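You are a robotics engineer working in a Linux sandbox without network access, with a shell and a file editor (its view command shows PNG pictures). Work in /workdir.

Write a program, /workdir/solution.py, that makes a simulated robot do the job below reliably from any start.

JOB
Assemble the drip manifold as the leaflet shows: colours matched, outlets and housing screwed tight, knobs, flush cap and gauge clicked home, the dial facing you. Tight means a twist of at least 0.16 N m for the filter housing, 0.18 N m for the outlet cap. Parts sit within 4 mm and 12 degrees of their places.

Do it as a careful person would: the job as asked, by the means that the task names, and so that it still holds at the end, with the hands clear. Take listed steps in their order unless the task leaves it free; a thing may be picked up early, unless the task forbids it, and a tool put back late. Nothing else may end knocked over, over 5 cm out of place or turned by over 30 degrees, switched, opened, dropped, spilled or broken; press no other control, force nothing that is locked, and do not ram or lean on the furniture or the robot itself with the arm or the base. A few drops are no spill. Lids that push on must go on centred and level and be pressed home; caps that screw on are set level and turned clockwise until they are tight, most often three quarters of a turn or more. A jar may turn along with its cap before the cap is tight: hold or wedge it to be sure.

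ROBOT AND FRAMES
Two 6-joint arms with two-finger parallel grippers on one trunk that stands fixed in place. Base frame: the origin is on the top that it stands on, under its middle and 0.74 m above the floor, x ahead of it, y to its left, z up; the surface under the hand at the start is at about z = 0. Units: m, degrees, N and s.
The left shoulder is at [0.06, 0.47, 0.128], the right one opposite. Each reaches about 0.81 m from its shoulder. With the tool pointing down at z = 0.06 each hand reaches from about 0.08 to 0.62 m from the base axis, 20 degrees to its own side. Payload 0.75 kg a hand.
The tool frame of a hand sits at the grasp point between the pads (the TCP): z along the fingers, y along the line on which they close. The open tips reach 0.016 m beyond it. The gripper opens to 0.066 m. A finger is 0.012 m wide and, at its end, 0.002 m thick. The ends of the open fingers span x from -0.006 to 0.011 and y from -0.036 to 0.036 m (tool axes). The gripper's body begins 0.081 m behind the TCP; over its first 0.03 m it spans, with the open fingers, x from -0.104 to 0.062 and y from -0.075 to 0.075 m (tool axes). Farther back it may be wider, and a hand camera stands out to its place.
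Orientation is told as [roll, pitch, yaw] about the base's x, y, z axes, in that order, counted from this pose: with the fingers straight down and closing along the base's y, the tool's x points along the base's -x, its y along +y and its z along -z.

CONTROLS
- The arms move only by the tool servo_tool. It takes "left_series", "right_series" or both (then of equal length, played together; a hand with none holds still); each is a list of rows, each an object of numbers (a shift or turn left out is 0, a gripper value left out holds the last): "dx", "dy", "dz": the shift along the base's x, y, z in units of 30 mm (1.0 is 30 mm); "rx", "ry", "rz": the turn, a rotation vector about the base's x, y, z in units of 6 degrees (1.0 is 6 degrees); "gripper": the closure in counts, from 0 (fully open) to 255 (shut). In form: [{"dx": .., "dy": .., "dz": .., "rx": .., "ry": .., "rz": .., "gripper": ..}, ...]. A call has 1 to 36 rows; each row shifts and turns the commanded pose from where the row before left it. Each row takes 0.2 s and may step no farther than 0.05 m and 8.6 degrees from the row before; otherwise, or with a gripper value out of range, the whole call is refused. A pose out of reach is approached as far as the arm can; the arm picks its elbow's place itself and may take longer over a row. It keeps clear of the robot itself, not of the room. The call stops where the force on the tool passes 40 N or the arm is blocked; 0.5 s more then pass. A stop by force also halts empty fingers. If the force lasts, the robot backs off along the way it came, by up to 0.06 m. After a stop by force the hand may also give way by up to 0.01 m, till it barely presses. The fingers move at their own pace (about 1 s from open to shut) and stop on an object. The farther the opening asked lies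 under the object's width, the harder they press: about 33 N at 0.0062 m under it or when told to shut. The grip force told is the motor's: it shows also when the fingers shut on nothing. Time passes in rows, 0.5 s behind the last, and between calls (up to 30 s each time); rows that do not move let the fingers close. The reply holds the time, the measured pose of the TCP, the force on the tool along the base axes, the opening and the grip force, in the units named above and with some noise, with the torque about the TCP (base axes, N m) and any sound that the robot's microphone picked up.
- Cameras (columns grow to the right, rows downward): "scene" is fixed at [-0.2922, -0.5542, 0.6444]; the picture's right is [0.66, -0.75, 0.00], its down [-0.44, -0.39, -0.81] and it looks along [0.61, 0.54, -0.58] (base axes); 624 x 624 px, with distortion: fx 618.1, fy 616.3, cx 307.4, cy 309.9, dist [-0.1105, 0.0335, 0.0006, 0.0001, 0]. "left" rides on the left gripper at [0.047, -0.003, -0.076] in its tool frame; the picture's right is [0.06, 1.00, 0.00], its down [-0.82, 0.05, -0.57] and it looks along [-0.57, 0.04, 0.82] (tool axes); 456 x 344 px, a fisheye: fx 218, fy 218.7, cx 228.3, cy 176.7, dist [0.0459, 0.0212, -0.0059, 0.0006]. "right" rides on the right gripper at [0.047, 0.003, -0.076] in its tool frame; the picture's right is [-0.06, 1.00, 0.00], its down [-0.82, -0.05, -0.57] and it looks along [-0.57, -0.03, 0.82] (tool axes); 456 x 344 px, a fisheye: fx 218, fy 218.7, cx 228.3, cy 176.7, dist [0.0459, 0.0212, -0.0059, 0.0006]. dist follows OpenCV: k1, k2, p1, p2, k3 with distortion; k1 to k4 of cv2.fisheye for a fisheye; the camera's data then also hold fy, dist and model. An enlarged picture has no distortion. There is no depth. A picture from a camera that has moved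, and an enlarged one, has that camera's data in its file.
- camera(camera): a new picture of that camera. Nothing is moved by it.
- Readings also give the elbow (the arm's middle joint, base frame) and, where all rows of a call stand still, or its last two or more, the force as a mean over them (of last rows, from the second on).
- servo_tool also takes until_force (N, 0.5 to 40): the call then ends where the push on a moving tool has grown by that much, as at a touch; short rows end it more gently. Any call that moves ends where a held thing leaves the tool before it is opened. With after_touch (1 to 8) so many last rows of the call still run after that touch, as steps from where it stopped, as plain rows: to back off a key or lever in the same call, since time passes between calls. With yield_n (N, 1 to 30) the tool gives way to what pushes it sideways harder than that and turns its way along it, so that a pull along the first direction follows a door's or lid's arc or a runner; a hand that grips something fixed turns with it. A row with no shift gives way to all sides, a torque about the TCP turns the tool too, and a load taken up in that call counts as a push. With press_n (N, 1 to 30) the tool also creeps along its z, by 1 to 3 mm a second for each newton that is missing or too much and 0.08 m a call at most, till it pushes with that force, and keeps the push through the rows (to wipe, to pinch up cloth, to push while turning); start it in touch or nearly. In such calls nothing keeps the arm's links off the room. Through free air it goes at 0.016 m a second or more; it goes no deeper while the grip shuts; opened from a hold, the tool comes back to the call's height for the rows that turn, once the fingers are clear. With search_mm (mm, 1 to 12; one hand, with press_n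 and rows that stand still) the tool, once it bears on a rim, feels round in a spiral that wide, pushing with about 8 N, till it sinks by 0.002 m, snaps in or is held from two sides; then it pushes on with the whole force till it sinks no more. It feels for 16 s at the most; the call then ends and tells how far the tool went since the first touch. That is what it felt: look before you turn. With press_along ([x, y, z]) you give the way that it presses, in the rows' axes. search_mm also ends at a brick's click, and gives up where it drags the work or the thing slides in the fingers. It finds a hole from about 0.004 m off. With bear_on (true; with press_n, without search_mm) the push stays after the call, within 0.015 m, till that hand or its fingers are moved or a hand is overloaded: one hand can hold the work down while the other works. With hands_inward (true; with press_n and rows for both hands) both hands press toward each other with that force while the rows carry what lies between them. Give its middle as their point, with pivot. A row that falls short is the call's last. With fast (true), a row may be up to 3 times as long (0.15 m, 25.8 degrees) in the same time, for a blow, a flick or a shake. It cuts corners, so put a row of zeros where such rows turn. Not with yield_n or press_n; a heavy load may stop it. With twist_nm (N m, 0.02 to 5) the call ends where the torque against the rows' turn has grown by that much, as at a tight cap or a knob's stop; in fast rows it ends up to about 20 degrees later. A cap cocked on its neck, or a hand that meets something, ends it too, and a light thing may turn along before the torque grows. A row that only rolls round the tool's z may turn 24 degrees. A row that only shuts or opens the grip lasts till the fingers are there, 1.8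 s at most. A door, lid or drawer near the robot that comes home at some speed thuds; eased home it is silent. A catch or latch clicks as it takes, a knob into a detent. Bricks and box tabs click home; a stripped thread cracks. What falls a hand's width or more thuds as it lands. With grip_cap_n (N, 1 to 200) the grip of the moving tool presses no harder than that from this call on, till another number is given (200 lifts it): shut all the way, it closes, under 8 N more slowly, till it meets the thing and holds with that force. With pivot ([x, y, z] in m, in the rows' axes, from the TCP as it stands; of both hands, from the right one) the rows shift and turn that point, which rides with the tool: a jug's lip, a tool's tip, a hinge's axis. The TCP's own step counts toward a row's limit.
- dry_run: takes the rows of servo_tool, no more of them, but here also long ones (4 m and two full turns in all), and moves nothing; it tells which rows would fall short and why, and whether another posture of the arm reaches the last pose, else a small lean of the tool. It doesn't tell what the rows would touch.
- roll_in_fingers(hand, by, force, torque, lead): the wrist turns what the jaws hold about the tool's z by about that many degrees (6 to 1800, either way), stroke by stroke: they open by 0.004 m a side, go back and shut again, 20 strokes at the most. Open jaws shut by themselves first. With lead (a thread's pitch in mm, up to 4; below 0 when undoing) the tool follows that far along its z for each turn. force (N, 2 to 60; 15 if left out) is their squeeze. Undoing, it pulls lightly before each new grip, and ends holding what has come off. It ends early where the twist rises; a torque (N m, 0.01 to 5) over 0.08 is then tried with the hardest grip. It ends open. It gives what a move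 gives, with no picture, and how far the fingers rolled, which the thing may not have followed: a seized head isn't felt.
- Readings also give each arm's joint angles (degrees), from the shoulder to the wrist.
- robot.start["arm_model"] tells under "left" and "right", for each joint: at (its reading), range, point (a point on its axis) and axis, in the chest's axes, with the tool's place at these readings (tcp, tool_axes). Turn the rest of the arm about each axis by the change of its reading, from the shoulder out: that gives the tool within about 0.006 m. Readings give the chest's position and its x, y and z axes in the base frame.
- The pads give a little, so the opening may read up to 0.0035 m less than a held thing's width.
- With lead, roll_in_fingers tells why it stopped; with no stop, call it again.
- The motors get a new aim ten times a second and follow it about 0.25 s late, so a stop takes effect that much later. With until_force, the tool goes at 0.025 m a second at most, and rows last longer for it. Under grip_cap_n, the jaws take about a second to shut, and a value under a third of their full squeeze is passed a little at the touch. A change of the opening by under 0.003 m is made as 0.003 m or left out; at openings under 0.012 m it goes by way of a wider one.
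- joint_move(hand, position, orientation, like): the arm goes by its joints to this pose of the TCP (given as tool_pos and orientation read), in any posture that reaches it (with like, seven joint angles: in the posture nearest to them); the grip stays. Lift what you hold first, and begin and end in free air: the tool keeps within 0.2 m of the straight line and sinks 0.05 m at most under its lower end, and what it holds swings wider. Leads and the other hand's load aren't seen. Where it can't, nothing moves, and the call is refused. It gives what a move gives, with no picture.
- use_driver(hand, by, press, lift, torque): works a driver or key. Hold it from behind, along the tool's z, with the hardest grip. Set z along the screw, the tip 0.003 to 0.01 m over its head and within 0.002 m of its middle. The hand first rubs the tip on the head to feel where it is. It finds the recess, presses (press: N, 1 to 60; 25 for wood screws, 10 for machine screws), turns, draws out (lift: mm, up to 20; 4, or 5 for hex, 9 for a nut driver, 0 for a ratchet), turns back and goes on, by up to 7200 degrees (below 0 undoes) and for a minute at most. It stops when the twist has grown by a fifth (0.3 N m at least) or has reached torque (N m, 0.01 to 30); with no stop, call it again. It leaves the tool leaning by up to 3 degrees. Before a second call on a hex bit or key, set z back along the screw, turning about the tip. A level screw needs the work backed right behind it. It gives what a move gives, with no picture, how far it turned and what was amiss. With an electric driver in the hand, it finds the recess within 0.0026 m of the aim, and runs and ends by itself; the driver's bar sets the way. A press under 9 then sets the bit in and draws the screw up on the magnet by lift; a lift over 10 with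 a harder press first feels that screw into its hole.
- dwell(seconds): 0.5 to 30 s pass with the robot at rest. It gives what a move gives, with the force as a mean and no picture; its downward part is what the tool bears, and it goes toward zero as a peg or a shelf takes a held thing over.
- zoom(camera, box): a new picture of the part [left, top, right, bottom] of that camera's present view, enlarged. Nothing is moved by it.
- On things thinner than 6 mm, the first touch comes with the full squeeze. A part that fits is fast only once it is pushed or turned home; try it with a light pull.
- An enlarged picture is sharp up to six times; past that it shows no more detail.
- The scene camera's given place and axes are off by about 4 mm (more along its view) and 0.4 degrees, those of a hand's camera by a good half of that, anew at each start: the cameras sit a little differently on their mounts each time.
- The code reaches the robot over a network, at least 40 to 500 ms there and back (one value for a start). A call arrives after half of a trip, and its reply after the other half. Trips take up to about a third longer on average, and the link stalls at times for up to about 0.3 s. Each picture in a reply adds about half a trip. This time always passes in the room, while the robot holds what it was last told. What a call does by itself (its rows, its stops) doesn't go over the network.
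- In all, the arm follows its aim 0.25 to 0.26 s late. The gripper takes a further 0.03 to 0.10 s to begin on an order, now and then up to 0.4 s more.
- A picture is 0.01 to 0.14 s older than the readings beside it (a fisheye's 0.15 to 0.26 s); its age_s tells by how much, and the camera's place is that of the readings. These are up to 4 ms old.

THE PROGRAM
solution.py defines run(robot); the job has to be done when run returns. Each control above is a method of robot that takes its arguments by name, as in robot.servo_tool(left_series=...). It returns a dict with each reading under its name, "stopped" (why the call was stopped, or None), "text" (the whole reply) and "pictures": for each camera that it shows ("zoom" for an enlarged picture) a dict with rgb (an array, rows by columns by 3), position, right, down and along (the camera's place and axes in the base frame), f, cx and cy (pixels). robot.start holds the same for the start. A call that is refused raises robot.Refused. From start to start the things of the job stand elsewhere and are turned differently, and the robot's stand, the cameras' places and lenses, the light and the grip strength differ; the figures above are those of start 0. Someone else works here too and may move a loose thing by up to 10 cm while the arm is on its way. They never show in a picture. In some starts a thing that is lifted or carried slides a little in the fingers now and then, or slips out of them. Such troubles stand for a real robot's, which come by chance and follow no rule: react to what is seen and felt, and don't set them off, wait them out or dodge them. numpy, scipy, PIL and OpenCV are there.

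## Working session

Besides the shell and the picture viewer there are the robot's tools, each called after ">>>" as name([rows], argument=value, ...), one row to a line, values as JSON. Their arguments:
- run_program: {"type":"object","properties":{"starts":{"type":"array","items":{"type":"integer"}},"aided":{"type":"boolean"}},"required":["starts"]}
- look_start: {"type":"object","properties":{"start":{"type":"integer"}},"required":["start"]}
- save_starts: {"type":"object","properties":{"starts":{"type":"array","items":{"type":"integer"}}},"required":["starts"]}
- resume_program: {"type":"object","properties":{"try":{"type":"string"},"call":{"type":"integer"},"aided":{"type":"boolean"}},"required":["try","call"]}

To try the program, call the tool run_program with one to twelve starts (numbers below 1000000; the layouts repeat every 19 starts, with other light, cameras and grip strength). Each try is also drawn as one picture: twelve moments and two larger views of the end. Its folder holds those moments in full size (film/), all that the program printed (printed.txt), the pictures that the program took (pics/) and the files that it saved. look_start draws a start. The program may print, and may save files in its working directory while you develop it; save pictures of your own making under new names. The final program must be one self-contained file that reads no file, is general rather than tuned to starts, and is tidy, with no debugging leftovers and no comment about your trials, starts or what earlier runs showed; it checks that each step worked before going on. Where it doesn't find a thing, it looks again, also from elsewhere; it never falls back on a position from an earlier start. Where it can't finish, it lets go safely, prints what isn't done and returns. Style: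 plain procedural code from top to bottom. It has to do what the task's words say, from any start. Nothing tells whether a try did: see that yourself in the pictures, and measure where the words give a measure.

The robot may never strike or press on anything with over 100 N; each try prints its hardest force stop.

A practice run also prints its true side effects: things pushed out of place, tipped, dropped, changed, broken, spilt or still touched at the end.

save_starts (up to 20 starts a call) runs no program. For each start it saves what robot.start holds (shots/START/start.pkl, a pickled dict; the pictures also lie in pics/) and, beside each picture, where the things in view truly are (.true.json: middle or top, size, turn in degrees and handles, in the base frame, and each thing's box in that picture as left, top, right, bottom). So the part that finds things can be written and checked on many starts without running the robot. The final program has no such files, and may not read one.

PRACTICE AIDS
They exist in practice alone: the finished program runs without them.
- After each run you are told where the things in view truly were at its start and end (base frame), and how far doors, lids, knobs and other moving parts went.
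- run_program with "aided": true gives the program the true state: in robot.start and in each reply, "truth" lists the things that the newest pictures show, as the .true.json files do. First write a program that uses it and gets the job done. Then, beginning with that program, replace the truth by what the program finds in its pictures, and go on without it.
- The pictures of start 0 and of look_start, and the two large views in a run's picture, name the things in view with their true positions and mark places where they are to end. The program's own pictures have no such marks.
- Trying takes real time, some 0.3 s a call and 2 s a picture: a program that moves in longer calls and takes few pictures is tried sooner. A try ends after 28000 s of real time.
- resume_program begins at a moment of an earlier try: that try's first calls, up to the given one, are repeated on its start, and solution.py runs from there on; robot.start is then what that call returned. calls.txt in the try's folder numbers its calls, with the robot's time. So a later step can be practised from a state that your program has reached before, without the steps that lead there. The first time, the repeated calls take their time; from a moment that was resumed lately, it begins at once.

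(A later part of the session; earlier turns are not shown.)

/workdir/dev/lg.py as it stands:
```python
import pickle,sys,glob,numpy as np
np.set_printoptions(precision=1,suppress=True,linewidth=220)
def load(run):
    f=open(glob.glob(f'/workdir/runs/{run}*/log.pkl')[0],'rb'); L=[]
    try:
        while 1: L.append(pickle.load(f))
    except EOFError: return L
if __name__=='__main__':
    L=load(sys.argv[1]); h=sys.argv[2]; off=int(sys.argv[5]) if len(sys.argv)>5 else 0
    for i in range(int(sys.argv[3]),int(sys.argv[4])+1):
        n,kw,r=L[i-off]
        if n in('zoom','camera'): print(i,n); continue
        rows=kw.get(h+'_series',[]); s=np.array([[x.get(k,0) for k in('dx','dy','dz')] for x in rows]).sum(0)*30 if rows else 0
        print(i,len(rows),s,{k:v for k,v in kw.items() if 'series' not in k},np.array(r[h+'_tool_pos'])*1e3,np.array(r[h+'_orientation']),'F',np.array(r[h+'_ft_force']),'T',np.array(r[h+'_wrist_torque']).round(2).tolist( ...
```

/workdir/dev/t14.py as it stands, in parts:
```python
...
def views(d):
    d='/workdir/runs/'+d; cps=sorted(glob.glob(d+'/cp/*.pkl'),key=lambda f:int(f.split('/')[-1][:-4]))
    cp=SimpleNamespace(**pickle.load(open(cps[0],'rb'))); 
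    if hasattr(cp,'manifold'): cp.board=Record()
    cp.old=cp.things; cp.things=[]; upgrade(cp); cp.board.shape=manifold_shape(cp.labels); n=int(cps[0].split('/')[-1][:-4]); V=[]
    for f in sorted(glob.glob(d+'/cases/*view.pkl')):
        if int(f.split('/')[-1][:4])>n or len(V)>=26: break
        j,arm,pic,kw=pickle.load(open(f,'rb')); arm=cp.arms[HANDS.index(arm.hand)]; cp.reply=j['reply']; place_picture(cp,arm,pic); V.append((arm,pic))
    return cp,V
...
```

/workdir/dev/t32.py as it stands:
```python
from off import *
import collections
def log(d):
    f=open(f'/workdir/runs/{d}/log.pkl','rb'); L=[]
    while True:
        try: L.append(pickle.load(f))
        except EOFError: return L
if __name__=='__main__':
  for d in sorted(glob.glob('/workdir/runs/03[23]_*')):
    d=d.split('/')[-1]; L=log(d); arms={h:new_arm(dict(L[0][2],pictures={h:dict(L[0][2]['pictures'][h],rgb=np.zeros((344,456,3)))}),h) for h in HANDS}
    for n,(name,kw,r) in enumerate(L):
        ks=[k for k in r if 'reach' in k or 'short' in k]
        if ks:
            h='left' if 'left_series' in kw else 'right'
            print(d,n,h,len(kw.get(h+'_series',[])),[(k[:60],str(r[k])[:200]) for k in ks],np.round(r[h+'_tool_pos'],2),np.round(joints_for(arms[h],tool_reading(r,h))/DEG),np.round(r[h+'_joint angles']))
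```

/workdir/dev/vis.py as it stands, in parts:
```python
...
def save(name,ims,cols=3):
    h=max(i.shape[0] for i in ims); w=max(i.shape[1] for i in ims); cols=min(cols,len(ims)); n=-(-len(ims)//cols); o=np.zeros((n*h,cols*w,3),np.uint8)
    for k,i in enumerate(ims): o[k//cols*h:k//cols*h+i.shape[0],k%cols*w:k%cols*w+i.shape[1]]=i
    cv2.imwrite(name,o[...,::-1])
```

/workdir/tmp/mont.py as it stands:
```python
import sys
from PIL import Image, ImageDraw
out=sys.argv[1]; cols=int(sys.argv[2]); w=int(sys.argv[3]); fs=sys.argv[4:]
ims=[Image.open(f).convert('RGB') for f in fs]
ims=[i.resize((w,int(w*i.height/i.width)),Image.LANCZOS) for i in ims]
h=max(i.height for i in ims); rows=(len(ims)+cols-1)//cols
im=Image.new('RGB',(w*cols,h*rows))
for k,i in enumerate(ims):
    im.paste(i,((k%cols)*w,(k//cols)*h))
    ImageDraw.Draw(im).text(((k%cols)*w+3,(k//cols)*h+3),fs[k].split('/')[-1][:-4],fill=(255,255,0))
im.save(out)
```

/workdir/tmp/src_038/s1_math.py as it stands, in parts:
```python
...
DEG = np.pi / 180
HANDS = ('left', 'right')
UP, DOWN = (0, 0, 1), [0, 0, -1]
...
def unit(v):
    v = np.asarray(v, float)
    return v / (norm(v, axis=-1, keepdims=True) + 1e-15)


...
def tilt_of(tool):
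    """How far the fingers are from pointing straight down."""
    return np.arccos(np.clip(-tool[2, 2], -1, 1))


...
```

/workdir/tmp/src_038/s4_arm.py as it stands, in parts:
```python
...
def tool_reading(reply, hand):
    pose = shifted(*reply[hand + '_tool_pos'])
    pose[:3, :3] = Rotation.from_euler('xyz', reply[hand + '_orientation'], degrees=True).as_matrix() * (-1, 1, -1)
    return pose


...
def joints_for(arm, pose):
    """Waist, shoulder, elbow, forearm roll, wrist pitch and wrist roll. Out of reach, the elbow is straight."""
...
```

```bash
cd /workdir/runs/038_start46/ov; python ../../../tmp/mont.py ../../../tmp/m.png 5 300 0706_look_gauge.jpg 0714_look_gauge.jpg 0717_hand_gauge.jpg 0722_hand_gauge.jpg 0732_check_gauge.jpg 0735_hover_gauge.jpg 0753_hover_gauge.jpg 0754_look_gauge.jpg 0761_hand_gauge.jpg 0771_look_gauge.jpg 0778_hand_gauge.jpg 0782_hand_gauge.jpg 0789_check_gauge.jpg 0792_hover_gauge.jpg 0806_check_gauge.jpg
```

```text
(no output)
```

View /workdir/tmp/m.png

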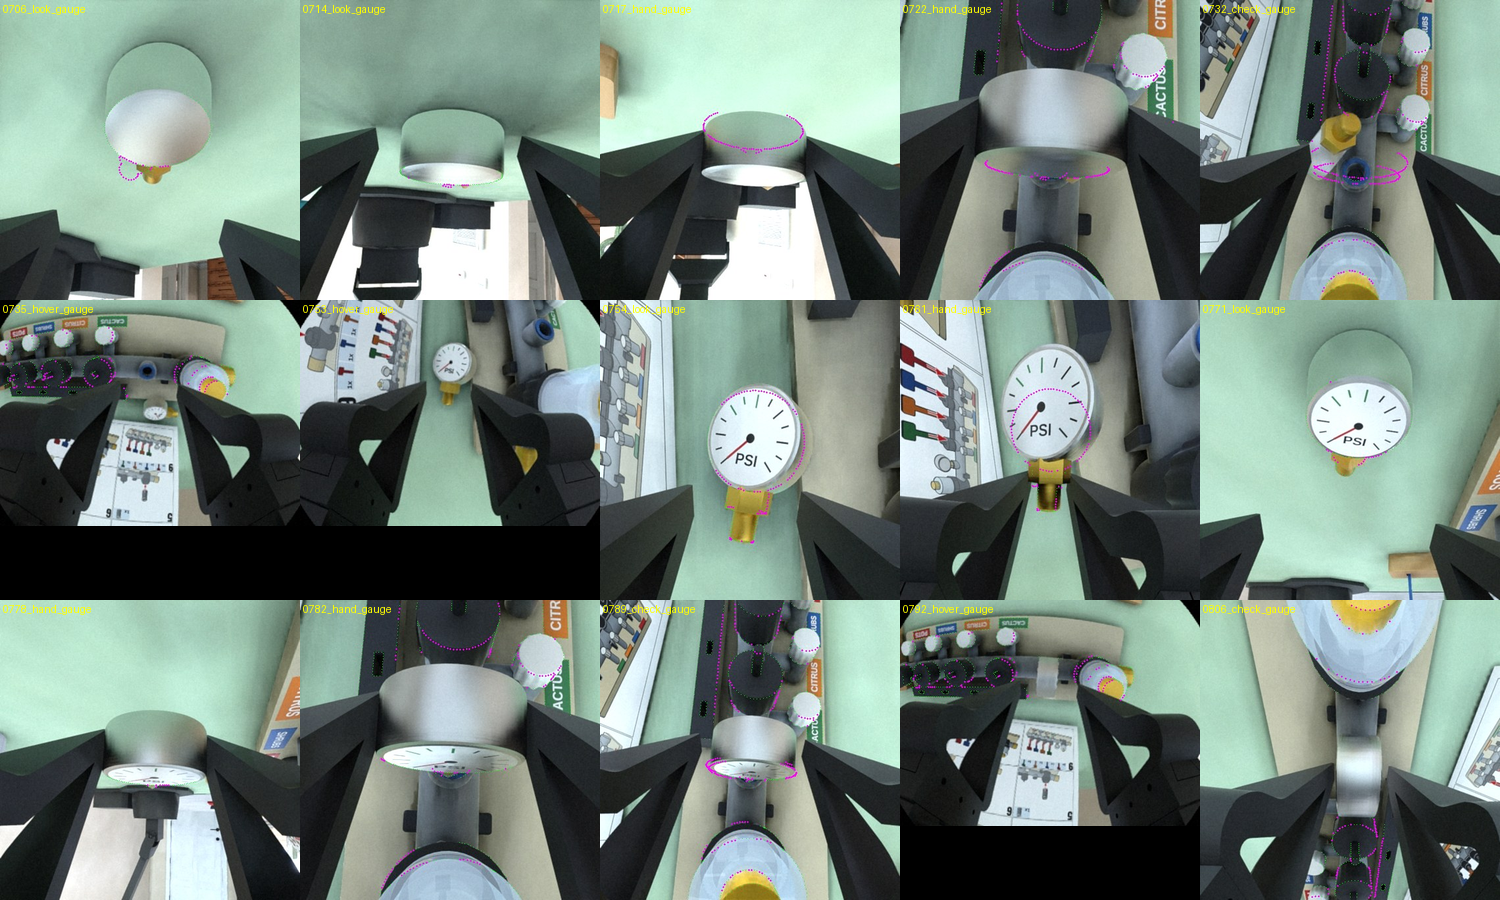

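```bash
cd /workdir; n=$(grep -m1 "left the fingers" runs/038_start51/dev.txt | sed 's/#\([0-9]*\).*/\1/'); awk -F'[# ]' -v n=$n '$2>=n-26 && $2<=n+42' runs/038_start51/dev.txt | grep -vE "^#[0-9]+ (board|things)" | cut -c1-200 | head -75; ls runs/038_start51/ov | awk -F_ -v n=$n '$1>=n-26 && $1<=n+30' | tr '\n' ' '; echo; awk -F'[# ]' '$2>=712 && $2<=732' runs/038_start49/dev.txt | cut -c1-250; python dev/lg.py 038_start49 left 713 718 | cut -c1-170
```

```text
#317 regrip [-2.58 -1.13 -7.66] [1.16 0.93 0.01]
#318 regrip [ 2.26 -0.27  1.04] [ 0.02 -0.2  -0.28]
#319 shut t 542.70 F [ 1.06 -4.01  6.96] T [0.05 0.39 0.11] open 33.80 33.00
#320 stroke 90.21 total 891.71 [-0.23  0.03  0.66]  t 545.90 F [-18.59  17.43  -0.49] T [-0.16 -0.42  0.04] open 33.80 33.00
#324 regrip [ 2.38 -0.59  4.63] [ 1.37 -0.97 -0.01]
#325 regrip [2.25 0.83 0.74] [-0.1   0.23  0.  ]
#326 shut t 554.70 F [-6.35  9.46  2.13] T [-0.52 -0.05 -0.22] open 33.80 33.20
#327 stroke 90.51 total 982.22 [-0.26 -0.41 -0.14]  t 558.90 F [-21.36  20.54   0.02] T [-0.14 -0.66  0.09] open 33.80 32.80
#331 regrip [ 1.12 -2.23  2.37] [ 1.07 -0.04  0.  ]
#332 shut t 565.00 F [-11.22  17.51  -1.  ] T [-0.18 -0.32 -0.15] open 33.80 32.70
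#333 stroke 90.29 total 1072.51 [ 0.05  0.15 -0.31]  t 569.20 F [-19.17  16.78  -0.2 ] T [-0.12 -0.63  0.13] open 33.30 33.50
#337 regrip [ 4.5  -1.4   2.36] [ 1.71 -0.18  0.  ]
#338 regrip [ 1.26 -0.19  3.45] [-0.11 -0.    0.05]
#339 shut t 578.50 F [-3.36  2.59  3.08] T [0.29 0.29 0.23] open 33.80 32.40
#340    reply: stopped in row 8 (left hand): the held thing left the tool; the commanded pose is now the measured one | heard None []
#340 TROUBLE the cap left the fingers
#340 CHECKPOINT trouble t 733 cpu 48
#342 TAKE None cap left [ 0.28 -0.01 -0.  ] cost 10.70 tilts 22.50 22.50 room 9.45 t 585.00
#345 look 0.72 likeness 0.96 1.00
#345 miss [  2.44  -1.31 -58.66] [-0.53 -0.07  0.29]
#347 look 0.75 likeness 0.86 1.00
#347 miss [ 1.23  0.33 -0.18] [ 0.07  0.05 -0.14]
#348 shut t 593.50 F [ 0.33 -2.99  6.75] T [0.37 0.16 0.04] open 34.60 33.00
#350 in hand [-1.9   1.16  0.04  0.13  0.17  0.11] match 0.71 96
#351 CHECKPOINT over cap t 748 cpu 49
#354 in hand [-2.39  1.06  0.69  0.13  0.17  0.11] match 0.63 94
#354 line up [ 0.58 -1.07  5.6 ]
#355 line up [-0.85 -0.15  4.38]
#356 dip [ 0.06 -1.23 22.99] aim 15.70 t 605.00 F [-0.5 -1.3  9.4] T [0.13 0.06 0.  ] open 34.10 31.00
#357 scribbled [ 1.93 -1.29 23.09] t 612.20 F [ 0.6 -1.6  9. ] T [-0.18  0.01  0.03] open 34.10 30.60
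#358 scribbled [ 2.22 -1.12 22.82] t 619.40 F [ 5.  -6.1 11.5] T [0.18 0.21 0.03] open 33.80 30.80
#359 scribbled [ 1.91 -1.24 22.73] t 626.50 F [ 0.8 -0.5  9.5] T [-0.2  -0.06  0.02] open 34.10 30.90
#361 risen t 628.50 F [-0.8  0.2 -7.1] T [-0.33 -0.12 -0.01] open 34.10 30.80
#365 in hand [-3.36  0.97  0.42  0.09  0.23  0.13] match 0.62 95
#365 line up [-0.01 -0.61  7.84]
#366 dip [-0.13 -0.21 23.4 ] aim 18.54 t 633.70 F [-2.5  2.4  7.9] T [0.11 0.19 0.01] open 34.10 30.90
#367 scribbled [ 2.19 -0.13 23.15] t 640.80 F [ 3.4 -3.2  8.7] T [0.1  0.14 0.05] open 34.10 31.30
#368 scribbled [ 2.27 -1.84 23.07] t 648.00 F [ 0.1 -1.3  5.6] T [-0.43 -0.26 -0.06] open 34.10 30.70
#369 scribbled [ 3.82 -0.96 22.93] t 655.20 F [ 3.  -3.5  6.6] T [-0.43 -0.26 -0.04] open 33.80 30.40
#370 searched [ 4.7   1.01 22.32] t 672.40 F [ 0.52 -0.84 13.27] T [-0.24  0.17  0.16] open 33.80 30.90
#371 dip [ 4.39  1.13 22.4 ] aim 15.70 t 673.50 F [ 8.4 -6.2 15.7] T [-0.56  0.03  0.  ] open 33.80 30.50
#373 risen t 675.80 F [  9.5 -11.7  -1.2] T [ 0.26  0.31 -0.01] open 33.80 31.00
#377 in hand [-3.97  1.09  0.2   0.11  0.32  0.12] match 0.58 88
#377 line up [-1.14 -0.43  6.25]
#378 line up [ 0.49 -0.67  4.07]
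#379 dip [ 1.11 -1.34 22.87] aim 15.70 t 683.90 F [ 0.7 -2.3 10.5] T [0.09 0.31 0.  ] open 33.80 31.10
#380 scribbled [ 2.6  -1.54 22.63] t 691.00 F [-2.7  1.4  7.3] T [-0.29 -0.14 -0.06] open 33.80 31.00
#381 scribbled [ 2.79 -1.46 22.65] t 698.20 F [-0.1 -0.6  7.2] T [-0.2   0.    0.05] open 33.80 30.40
#382 scribbled [ 3.48 -1.12 22.71] t 705.40 F [-3.6  3.7  6.1] T [-0.21 -0.14  0.  ] open 33.80 30.20
0317_board.jpg 0324_board.jpg 0331_board.jpg 0337_board.jpg 0344_hover_cap.jpg 0345_look_cap.jpg 0347_look_cap.jpg 0350_hand_cap.jpg 0352_board.jpg 0354_hand_cap.jpg 0363_board.jpg 0365_hand_cap.jpg 
#712 CHECKPOINT STEP 15 gauge t 1798 cpu 79
#712 TAKE None gauge left [0.25 0.23 0.01] cost 24.88 tilts 45.00 45.00 room 9.91 t 1636.60
#715 look 0.96 likeness 0.97 1.00
#715 miss [  2.52   1.83 -61.55] [-0.73  0.2   2.39]
#716    reply: stopped in row 11 (left hand): the force on the tool passed its limit at 44 N (the readings are from after the stop); the commanded pose is now the measured one | heard None []
#716 TROUBLE the left hand met something: stopped in row 11 (left hand): the force on the tool passed its limit at 44 N (the readings are from after the stop); the commanded pose is now the measured one
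#716 CHECKPOINT trouble t 1808 cpu 81
#718 TAKE None gauge left [0.36 0.56 0.01] cost 20.98 tilts 45.00 45.00 room 9.91 t 1649.90
#720 TROUBLE the gauge is not where it was
#720 CHECKPOINT trouble t 1816 cpu 82
#722 TAKE None gauge left [0.39 0.58 0.01] cost 21.10 tilts 45.00 45.00 room 9.91 t 1660.30
#725 look 0.01 likeness 0.30 1.00
#725 TROUBLE what was taken for the gauge does not look like it
#725 CHECKPOINT trouble t 1823 cpu 84
#729 board left match 0.00 0 surprise 0.00 move [0. 0. 0.] [0. 0. 0.]
#729 things  rack[ 0.35 -0.37]/0/1.73  gauge[0.25 0.23]/90/0.97  stand[0.22 0.2 ]/0/1.03  gauge[0.39 0.58]/90/0.30
#729 TAKE None gauge left [0.25 0.23 0.01] cost 2.41 tilts 0.00 0.00 room 12.00 t 1673.10
#732 look 0.90 likeness 0.97 1.00
#732 miss [  5.43   3.41 -57.39] [-0.42 -0.27  4.55]
713 17 [-172.7  125.8 -143.2] {} [203.9 255.4  83.2] [  6.6 -45.8 -54.2] F [-0.7 -1.   4.9] T [0.21, -0.15, 0.33] 0.0563  
714 camera
715 zoom
716 11 [  0.5   5.8 -68.5] {} [201.2 260.8  17.6] [  4.8 -45.5 -51.2] F [-6.7  3.8  6.8] T [0.41, -0.17, 0.51] 0.0559 stopped in row 11 (left hand): the force on the to 
717 1 [0 0 0] {} [201.1 260.7  17.7] [  5.1 -45.4 -51.6] F [1.3 1.6 0.4] T [0.03, -0.07, -0.11] 0.0562  
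718 5 [ 4.8 -3.2 75.3] {} [204.7 260.4  86.1] [  5.5 -47.2 -51.6] F [ 3.3  2.2 -5.5] T [-0.22, 0.2, -0.3] 0.0563  
```

```bash
cd /workdir/dev; python lg.py 038_start51 left 332 342 | cut -c1-170; cat > t61.py <<'EOF'
from off import *
from t32 import log
import re
R=[]
for d in sorted(glob.glob('/workdir/runs/03[68]_*')):
    L=log(d); job=pickle.load(open(sorted(glob.glob(d+'/cp/*.pkl'))[0],'rb')); k=0
    for l in open(d+'/dev.txt'):
        n=int(l.split()[0][1:])
        if ' TAKE ' in l: hand='left' if ' left ' in l else 'right'; k=0; kind=l.split()[3]; arm=job['arms'][HANDS.index(hand)]
        if ' miss ' in l:
            k+=1; m=np.array(re.findall(r'-?[\d.]+',l.split('miss')[1]),float)
            if k>1:
                j=n
                while hand+'_tool_pos' not in L[j][2]: j-=1
                T=tool_reading(L[j][2],hand); q=joints_for(arm,T); out=unit((T[:3,3]-arm.shoulder)*(1,1,0))
                R.append((k,q[2]/DEG,norm((T[:3,3]-arm.shoulder)[:2]),tilt_of(T)/DEG,m[:3]@out,m[:3]@np.cross(UP,out),m[2],L[j][2][hand+'_ft_force'][2],q[4]/DEG,abs(q[3])/DEG))
R=np.array(R); np.save('/workdir/tmp/R.npy',R)
for k in (2,3):
  print('look',k)
  for a,b in ((30,60),(60,80),(80,100),(100,115),(115,130),(130,140),(140,150),(150,170)):
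    S=R[(R[:,0]==k)&(R[:,1]>=a)&(R[:,1]<b)]
    if len(S): print(a,b,len(S),'r %.2f'%S[:,2].mean(),'mean',S[:,4:8].mean(0),'sd',S[:,4:8].std(0),'max z',S[:,6].max())
print(R[R[:,6]>3.2])
EOF
python t61.py
```

```text
332 1 [0 0 0] {} [437.3   8.   94.4] [  1.9 -24.9  -7.2] F [-12.3  18.6  -0.5] T [-0.18, -0.32, -0.15] 0.0338  
333 14 [ 8.9 10.  -6.6] {'twist_nm': 0.25} [444.7  18.3  85.3] [ -0.2 -19.  -97.3] F [-20.6  17.4   0.1] T [-0.12, -0.63, 0.13] 0.0333  
334 1 [ 0.2 -1.9 12.2] {} [444.8  18.3  85.3] [ -0.1 -18.8 -97.4] F [-17.1  15.5  -4.6] T [-0.23, -0.21, 0.09] 0.0333  
335 1 [0 0 0] {} [445.7  18.3  86. ] [  0.  -19.1 -97.5] F [-0.2  0.1 -1.9] T [0.33, 0.17, -0.09] 0.0473  
336 13 [-12.   -9.1  -7. ] {} [436.2   9.6  93.4] [  1.2 -24.7  -7.2] F [-12.4  19.3  -2.1] T [-0.31, -0.1, -0.11] 0.0473  
337 camera
338 9 [ 4.3  1.5 -2.8] {} [439.5   8.4  92.7] [  3.2 -24.7  -7.9] F [-8.6 13.2 -0.6] T [-0.22, -0.24, -0.15] 0.0473  
339 1 [0 0 0] {} [438.2   7.5  90.5] [  3.3 -24.6  -7.7] F [ 2.7 -7.4  6.8] T [0.29, 0.29, 0.23] 0.0338  
340 13 [ 5.7  8.7 -6.7] {'twist_nm': 0.25} [441.1  23.5  82.1] [  3.6 -18.6 -63.2] F [ 3.9 -4.1 -0.6] T [-0.25, -0.18, 0.01] 0.0 stopped in row 8 (left hand): the held th
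341 1 [0 0 0] {} [439.6  22.2  81.1] [  3.3 -18.7 -62.9] F [ 3.4 -5.8  0.1] T [0.05, -0.09, 0.0] 0.0473  
342 6 [ 1.4  1.4 73.7] {} [442.7  23.5 140.3] [  3.8 -18.6 -62.3] F [ 4.5 -4.2 -5.3] T [-0.2, -0.12, -0.03] 0.0473  Traceback (most recent call last):
  File "/workdir/dev/t61.py", line 6, in <module>
    L=log(d); job=pickle.load(open(sorted(glob.glob(d+'/cp/*.pkl'))[0],'rb')); k=0
  File "/workdir/dev/t32.py", line 4, in log
    f=open(f'/workdir/runs/{d}/log.pkl','rb'); L=[]
FileNotFoundError: [Errno 2] No such file or directory: '/workdir/runs//workdir/runs/036_start33/log.pkl'
```

```bash
cd /workdir; wc -l src/*; grep -E "FAIL|LOOK" tmp/mc0.txt | head -30; echo; grep -E "FAIL|LOOK" tmp/mc1.txt | head -30; tail -3 tmp/mc0.txt; ps aux | grep python | head
```

```text
   109 src/s1_math.py
   260 src/s2_vision.py
    62 src/s3_shapes.py
   173 src/s4_arm.py
   108 src/s5_sight.py
   255 src/s6_find.py
   141 src/s7_move.py
   170 src/s8_plan.py
   379 src/s9_handle.py
   176 src/sa_survey.py
   240 src/sb_run.py
  2073 total
41 66 |kno l/8/8/3 |kno r/0/0/3 |kno r/0/0/3 |kno l*/0/0/0 r/0/0/3 |ins l/15/15/8 |ins r/8/8/7 |ins r/8/8/7 |ins l*/0/0/0 r/7/7/7 |cap l/15/15/10 (80) |cap r/23/23/7 (150) |cap l*/0/0/0 r/0/0/1 (290) |cap l*/0/0/0 r/0/0/1 (290) |scr l/0/0/0 |hou LOOK LOOK LOOK LOOK LOOK LOOK LOOK FAIL |flu l/0/0/1 |gau l/38/52/21 (90) l/8/8/12 (0) |mar r/38/38/14 |mar r/23/23/6 |mar r/15/15/3 |mar r/15/15/3
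56 55 |kno l/0/0/3 |kno l/8/8/3 |kno r/8/8/3 |kno l*/0/0/0 r/0/0/3 |ins r*/0/0/0 l/8/8/7 |ins r*/0/0/0 l/15/15/8 |ins r/8/8/7 |ins r/7/7/7 |cap l/0/0/1 (300) |cap l/23/23/9 (110) |cap r/8/8/5 (110) |cap r/0/0/1 (300) |scr l/0/0/0 |hou LOOK LOOK LOOK LOOK LOOK LOOK LOOK FAIL |flu l/0/0/1 |gau l/30/60/29 (90) l/0/0/10 (0) |mar r/60/60/43 |mar r/38/38/14 |mar r/23/23/6 |mar r/15/15/3

100 62 |kno l/0/0/3 |kno l/8/8/3 |kno r/0/0/3 |kno LOOK LOOK LOOK LOOK LOOK LOOK LOOK LOOK FAIL |ins l/15/15/8 |ins l/15/15/8 |ins l*/37/38/15 r/8/8/7 |ins r/7/7/7 |cap l/0/0/1 (290) |cap l*/38/52/25 l/23/23/9 (100) |cap r/8/8/3 (160) |cap l*/0/0/0 r/0/0/1 (290) |scr r*/38/52/21 l/0/0/0 |hou l*!/21/21/14 l*/36/60/27 l/0/0/1 (290) |flu l/0/0/11 |gau l/45/45/21 (90) l/7/7/12 (0) |mar r/53/52/27 |mar r/30/30/9 |mar r/15/15/3 |mar r/15/15/3
108 241 |kno r/8/8/3 |kno r/23/23/7 |kno l*/45/45/31 r/0/0/3 |kno l*/0/0/0 r/0/0/3 |ins r*/7/7/3 r*/23/52/17 r/15/15/8 |ins l*/0/0/0 r/8/8/7 |ins LOOK LOOK LOOK LOOK LOOK LOOK LOOK FAIL |ins r/7/7/7 |cap r/23/23/11 (90) |cap r*/45/45/22 r/8/8/4 (140) |cap r/7/7/12 (300) |cap l*/0/0/0 r/0/0/1 (290) |scr l/0/0/0 |hou l*/44/52/23 l/0/0/1 (300) |flu l/0/0/10 |gau l/45/45/21 (90) l/15/15/18 (0) |mar r/38/38/14 |mar r/23/23/6 |mar r/15/15/3 |mar r/15/15/3
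110 109 |kno l/0/0/3 |kno r/8/8/3 |kno r/0/0/3 |kno r/0/0/3 |ins l/8/8/8 |ins l/15/15/8 |ins LOOK LOOK LOOK LOOK LOOK LOOK LOOK FAIL |ins l*/0/0/0 r/7/7/7 |cap l/8/8/4 (150) |cap r*/15/15/3 l*/45/45/22 l/23/23/9 (100) |cap r/8/8/4 (130) |cap l*/0/0/0 r/0/0/1 (300) |scr l*/0/0/2 l*/38/52/20 l/0/0/0 |hou l/0/0/1 (290) |flu l*/38/52/32 l/0/0/10 |gau r*/0/0/1 l/45/45/21 (90) l/7/7/12 (-0) |mar r/53/52/27 |mar r/38/38/14 |mar r/23/23/6 |mar r/15/15/3
111 81 |kno l/8/8/3 |kno r/0/0/3 |kno r/0/0/3 |kno r*/45/45/31 r/0/0/3 |ins l/15/15/8 |ins r*/37/38/15 r/8/8/7 |ins LOOK LOOK LOOK LOOK LOOK LOOK LOOK LOOK FAIL |ins r*/37/38/17 r/7/7/7 |cap l/23/23/12 (100) |cap r/8/8/4 (130) |cap l*/38/52/25 r/0/0/1 (290) |cap l*/0/0/0 r/0/0/1 (290) |scr l*/38/52/21 l/0/0/0 |hou l*/44/52/24 l/0/0/1 (290) |flu l/0/0/10 |gau l/38/52/24 (90) l/8/8/15 (0) |mar r/38/38/14 |mar r/23/23/6 |mar r/15/15/3 |mar r/15/15/3
113 190 |kno l/0/0/3 |kno r/8/8/3 |kno r/23/23/7 |kno l*/0/0/0 r/0/0/3 |ins l/8/8/7 |ins LOOK LOOK LOOK LOOK LOOK LOOK LOOK LOOK FAIL |ins r/8/8/7 |ins r/8/7/7 |cap l/8/8/6 (100) |cap r/15/15/8 (90) |cap r/0/0/1 (290) |cap l*/0/0/0 r/0/0/1 (300) |scr l/0/0/0 |hou l/0/0/0 (300) |flu l/0/0/11 |gau l*/0/0/0 l/45/45/21 (90) l/7/7/12 (0) |mar r/45/45/20 |mar r/30/30/10 |mar r/15/15/3 |mar r/15/15/3
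114 76 |kno l/0/0/3 |kno r*/45/45/30 r/0/0/3 |kno r/0/0/3 |kno l*/0/0/0 r/0/0/3 |ins l/8/8/7 |ins LOOK LOOK LOOK LOOK LOOK LOOK LOOK LOOK FAIL |ins r/7/7/7 |ins l*/0/0/0 r/7/7/7 |cap l/8/8/4 (130) |cap r*/45/45/22 r/0/0/2 (300) |cap r*/45/45/22 r/0/0/1 (290) |cap r/7/7/3 (300) |scr l/0/0/0 |hou l*/2/2/1 l*/44/52/23 l/0/0/1 (290) |flu l/0/0/11 |gau l*!/23/23/19 l/45/45/21 (90) l/7/7/12 (0) |mar r/30/30/10 |mar r/15/15/3 |mar r/15/15/3 |mar r/15/15/3
116 68 |kno l/8/8/3 |kno r/30/30/10 |kno l*/45/45/31 r/0/0/3 |kno l*/0/0/0 r/0/0/3 |ins r*/0/0/0 l/15/15/8 |ins l*/0/0/0 r/15/15/8 |ins l*/0/0/0 r/8/8/7 |ins l*/0/0/0 r/7/7/7 |cap r*/0/0/0 l/23/23/9 (110) |cap r/15/15/10 (80) |cap r/0/0/1 (300) |cap LOOK LOOK LOOK LOOK LOOK LOOK LOOK LOOK FAIL |scr l/0/0/0 |hou l/0/0/1 (290) |flu l/0/0/11 |gau l/38/52/24 (90) l/8/8/14 (0) |mar r/53/52/27 |mar r/38/38/14 |mar r/23/23/6 |mar r/15/15/3
117 94 |kno l/0/0/3 |kno r/0/0/3 |kno r/0/0/3 |kno r/0/0/3 |ins LOOK LOOK LOOK LOOK LOOK LOOK LOOK LOOK FAIL |ins l*/37/38/14 r/8/8/7 |ins r/8/8/7 |ins r/7/7/7 |cap l*/0/0/2 l/8/8/5 (110) |cap r*/45/45/22 r/15/15/5 (140) |cap r/0/0/1 (300) |cap l*/45/45/21 r/0/0/1 (290) |scr l*/0/0/2 l*/38/52/22 l/0/0/0 |hou l*/44/52/23 l/0/0/1 (300) |flu l/0/0/10 |gau l/45/45/22 (90) l/7/7/12 (-0) |mar r/38/38/14 |mar r/23/23/6 |mar r/15/15/3 |mar r/15/15/3
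119 290 |kno l/0/0/3 |kno l/0/0/3 |kno r/0/0/3 |kno LOOK LOOK LOOK LOOK LOOK LOOK LOOK LOOK FAIL |ins l*/38/38/16 l/0/0/7 |ins LOOK LOOK LOOK LOOK LOOK LOOK LOOK LOOK FAIL |ins r*/0/0/1 r*/23/52/19 r/8/8/7 |ins l*/0/0/0 r/7/7/7 |cap l/0/0/1 (290) |cap l/15/15/7 (100) |cap r/15/15/6 (120) |cap l*/0/0/0 r/0/0/1 (290) |scr l/0/0/0 |hou l*/36/60/24 l/0/0/0 (300) |flu l*/38/52/34 l/0/0/11 |gau l*/0/0/3 l/45/45/21 (90) l/7/7/12 (0) |mar r/60/60/43 |mar r/38/38/14 |mar r/23/23/6 |mar r/15/15/3
121 217 |kno l/8/8/3 |kno l*/45/45/30 r/0/0/3 |kno l*/0/0/0 r/0/0/3 |kno l*/0/0/0 r/0/0/3 |ins r*/0/0/0 l/15/15/8 |ins r/8/8/7 |ins r/7/7/7 |ins LOOK LOOK LOOK LOOK LOOK LOOK LOOK LOOK FAIL |cap l*/0/0/0 l*/45/45/25 l/15/15/7 (100) |cap r/15/15/5 (130) |cap l*/0/0/0 r/0/0/1 (290) |cap l*/0/0/0 r/0/0/1 (290) |scr l*/8/8/2 r*/0/0/1 l*/38/52/22 l/0/0/0 |hou l/0/0/0 (300) |flu l/0/0/10 |gau l*/0/0/0 l/45/45/21 (90) l/0/0/13 (-0) |mar r/38/38/14 |mar r/23/23/6 |mar r/15/15/3 |mar r/15/15/3
122 119 |kno l/0/0/3 |kno r/0/0/3 |kno r*/45/45/31 r/0/0/3 |kno r/8/7/3 |ins l*/30/45/17 l/7/7/7 |ins r/8/8/7 |ins l*/8/8/1 r/7/7/7 |ins LOOK LOOK LOOK LOOK LOOK LOOK LOOK FAIL |cap l/0/0/1 (300) |cap r/8/8/3 (160) |cap r/8/8/2 (290) |cap l*/0/0/0 r/0/0/1 (300) |scr l/0/0/0 |hou l*/36/60/30 l/0/0/0 (300) |flu l/0/0/11 |gau l*/0/0/1 l/45/45/21 (90) l/7/7/12 (0) |mar r/30/30/10 |mar r/15/15/3 |mar r/15/15/3 |mar r/15/15/3
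123 91 |kno r/8/8/3 |kno l*/0/0/0 r/0/0/3 |kno l*/0/0/0 r/0/0/3 |kno l*/0/0/0 r/0/0/3 |ins LOOK LOOK LOOK LOOK LOOK LOOK LOOK FAIL |ins r*/23/52/17 r/8/8/7 |ins l*/0/0/0 r/7/7/7 |ins l*/0/0/0 r/7/7/7 |cap r/23/23/9 (110) |cap r/0/0/2 (300) |cap l*/0/0/0 r/0/0/1 (290) |cap l*/0/0/0 r/0/0/1 (300) |scr l/0/0/0 |hou l*/44/52/23 l/0/0/1 (300) |flu l/0/0/11 |gau l/45/45/21 (90) l/8/8/15 (-0) |mar r/30/30/10 |mar r/15/15/3 |mar r/15/15/3 |mar r/15/15/3
125 130 |kno l/0/0/3 |kno r*/45/45/31 r/0/0/3 |kno l*/0/0/1 r/0/0/3 |kno l*/0/0/0 r/0/0/3 |ins l/8/8/7 |ins r/7/7/7 |ins LOOK LOOK LOOK LOOK LOOK LOOK LOOK LOOK FAIL |ins r/7/7/7 |cap l/8/8/3 (140) |cap r/23/23/7 (210) |cap l*/0/0/0 r*/38/52/26 r/0/0/1 (300) |cap l*/0/0/0 r/0/0/1 (290) |scr r*/30/60/22 l/0/0/0 |hou l/0/0/1 (290) |flu l*/38/52/32 l/0/0/11 |gau l/45/45/26 (90) l/7/7/12 (-0) |mar r/23/23/6 |mar r/15/15/3 |mar r/15/15/3 |mar r/15/15/3
126 194 |kno r/0/0/3 |kno l*/0/0/0 r/0/0/3 |kno l*/0/0/0 r/0/0/3 |kno l*/0/0/0 r/0/0/3 |ins r/8/8/7 |ins LOOK LOOK LOOK LOOK LOOK LOOK LOOK LOOK FAIL |ins l*/0/0/0 r/7/7/7 |ins l*/0/0/0 r/7/7/7 |cap r/8/8/3 (140) |cap r/0/0/1 (290) |cap l*/0/0/0 r/0/0/1 (300) |cap l*/0/0/0 r/0/0/1 (300) |scr l/15/15/2 |hou l/15/15/7 (90) |flu l/15/15/14 |gau r/38/52/26 (-80) r/23/23/8 (0) |mar r/23/23/6 |mar r/15/15/3 |mar r/15/15/3 |mar r/15/15/3
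127 87 |kno r/8/7/4 |kno r/0/0/3 |kno l*/0/0/0 r/0/0/3 |kno l*/0/0/0 r/0/0/3 |ins l*/37/38/15 r/15/15/8 |ins LOOK LOOK LOOK LOOK LOOK LOOK LOOK LOOK FAIL |ins l*/23/52/17 r/8/7/7 |ins l*/0/0/0 r/7/7/7 |cap l*/23/23/10 l*/0/0/1 r*/45/45/22 r/23/23/10 (90) |cap l*/0/0/0 r*/45/45/22 r/8/8/3 (150) |cap l*/15/15/4 r/0/0/1 (300) |cap l*/0/0/0 r/0/0/1 (290) |scr l/0/0/0 |hou l*/44/52/24 l/0/0/1 (290) |flu l/0/0/11 |gau l/38/52/23 (90) l/8/8/14 (-0) |mar r/38/38/14 |mar r/23/23/6 |mar r/15/15/3 |mar r/15/15/3
67 17 |kno l/8/8/3 |kno r/8/8/5 |kno r/0/0/3 |kno l*/0/0/0 r/0/0/3 |ins l/15/15/8 |ins l*/0/0/0 r/8/8/7 |ins l*/0/0/0 r/7/7/7 |ins l*/0/0/0 r/7/7/7 |cap l/23/23/10 (100) |cap r/8/8/3 (140) |cap r/0/0/1 (290) |cap l*/8/8/1 r/0/0/1 (300) |scr l/0/0/0 |hou l*/44/52/24 l/0/0/0 (300) |flu l/0/0/10 |gau l/45/45/21 (90) l/8/8/15 (0) |mar r/38/38/14 |mar r/23/23/6 |mar r/15/15/3 |mar r/15/15/3
68 18 |kno l/0/0/3 |kno r/0/0/3 |kno r/0/0/3 |kno l*/0/0/0 r/0/0/3 |ins l/8/8/7 |ins r/8/8/7 |ins l*/0/0/0 r/7/7/7 |ins r/0/0/7 |cap l/8/8/3 (150) |cap r/0/0/1 (300) |cap r/0/0/1 (290) |cap l*/0/0/1 r/0/0/1 (300) |scr l/0/0/0 |hou l*/36/60/25 l/0/0/1 (290) |flu l/0/0/10 |gau l/30/60/26 (90) l/7/7/12 (-0) |mar r/30/30/10 |mar r/15/15/3 |mar r/15/15/3 |mar r/15/15/3
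69 18 |kno r/8/8/5 |kno r/7/7/4 |kno l*/0/0/0 r/0/0/3 |kno l*/0/0/0 r/0/0/3 |ins r/8/8/7 |ins r/8/8/7 |ins l*/0/0/0 r/7/7/7 |ins l*/0/0/0 r/7/7/7 |cap l*/0/0/0 r/15/15/5 (130) |cap l*/0/0/0 r/0/0/1 (300) |cap l*/0/0/0 r/0/0/1 (290) |cap l*/0/0/0 r/0/0/1 (290) |scr l/8/8/1 |hou l*/44/52/23 l/8/8/2 (150) |flu l/8/8/11 |gau r/38/52/21 (-80) r/30/30/11 (-0) |mar r/30/30/10 |mar r/15/15/3 |mar r/15/15/3 |mar r/15/15/3
agent    12376  0.0  0.0   4320  2632 ?        S    05:34   0:00 grep python
```

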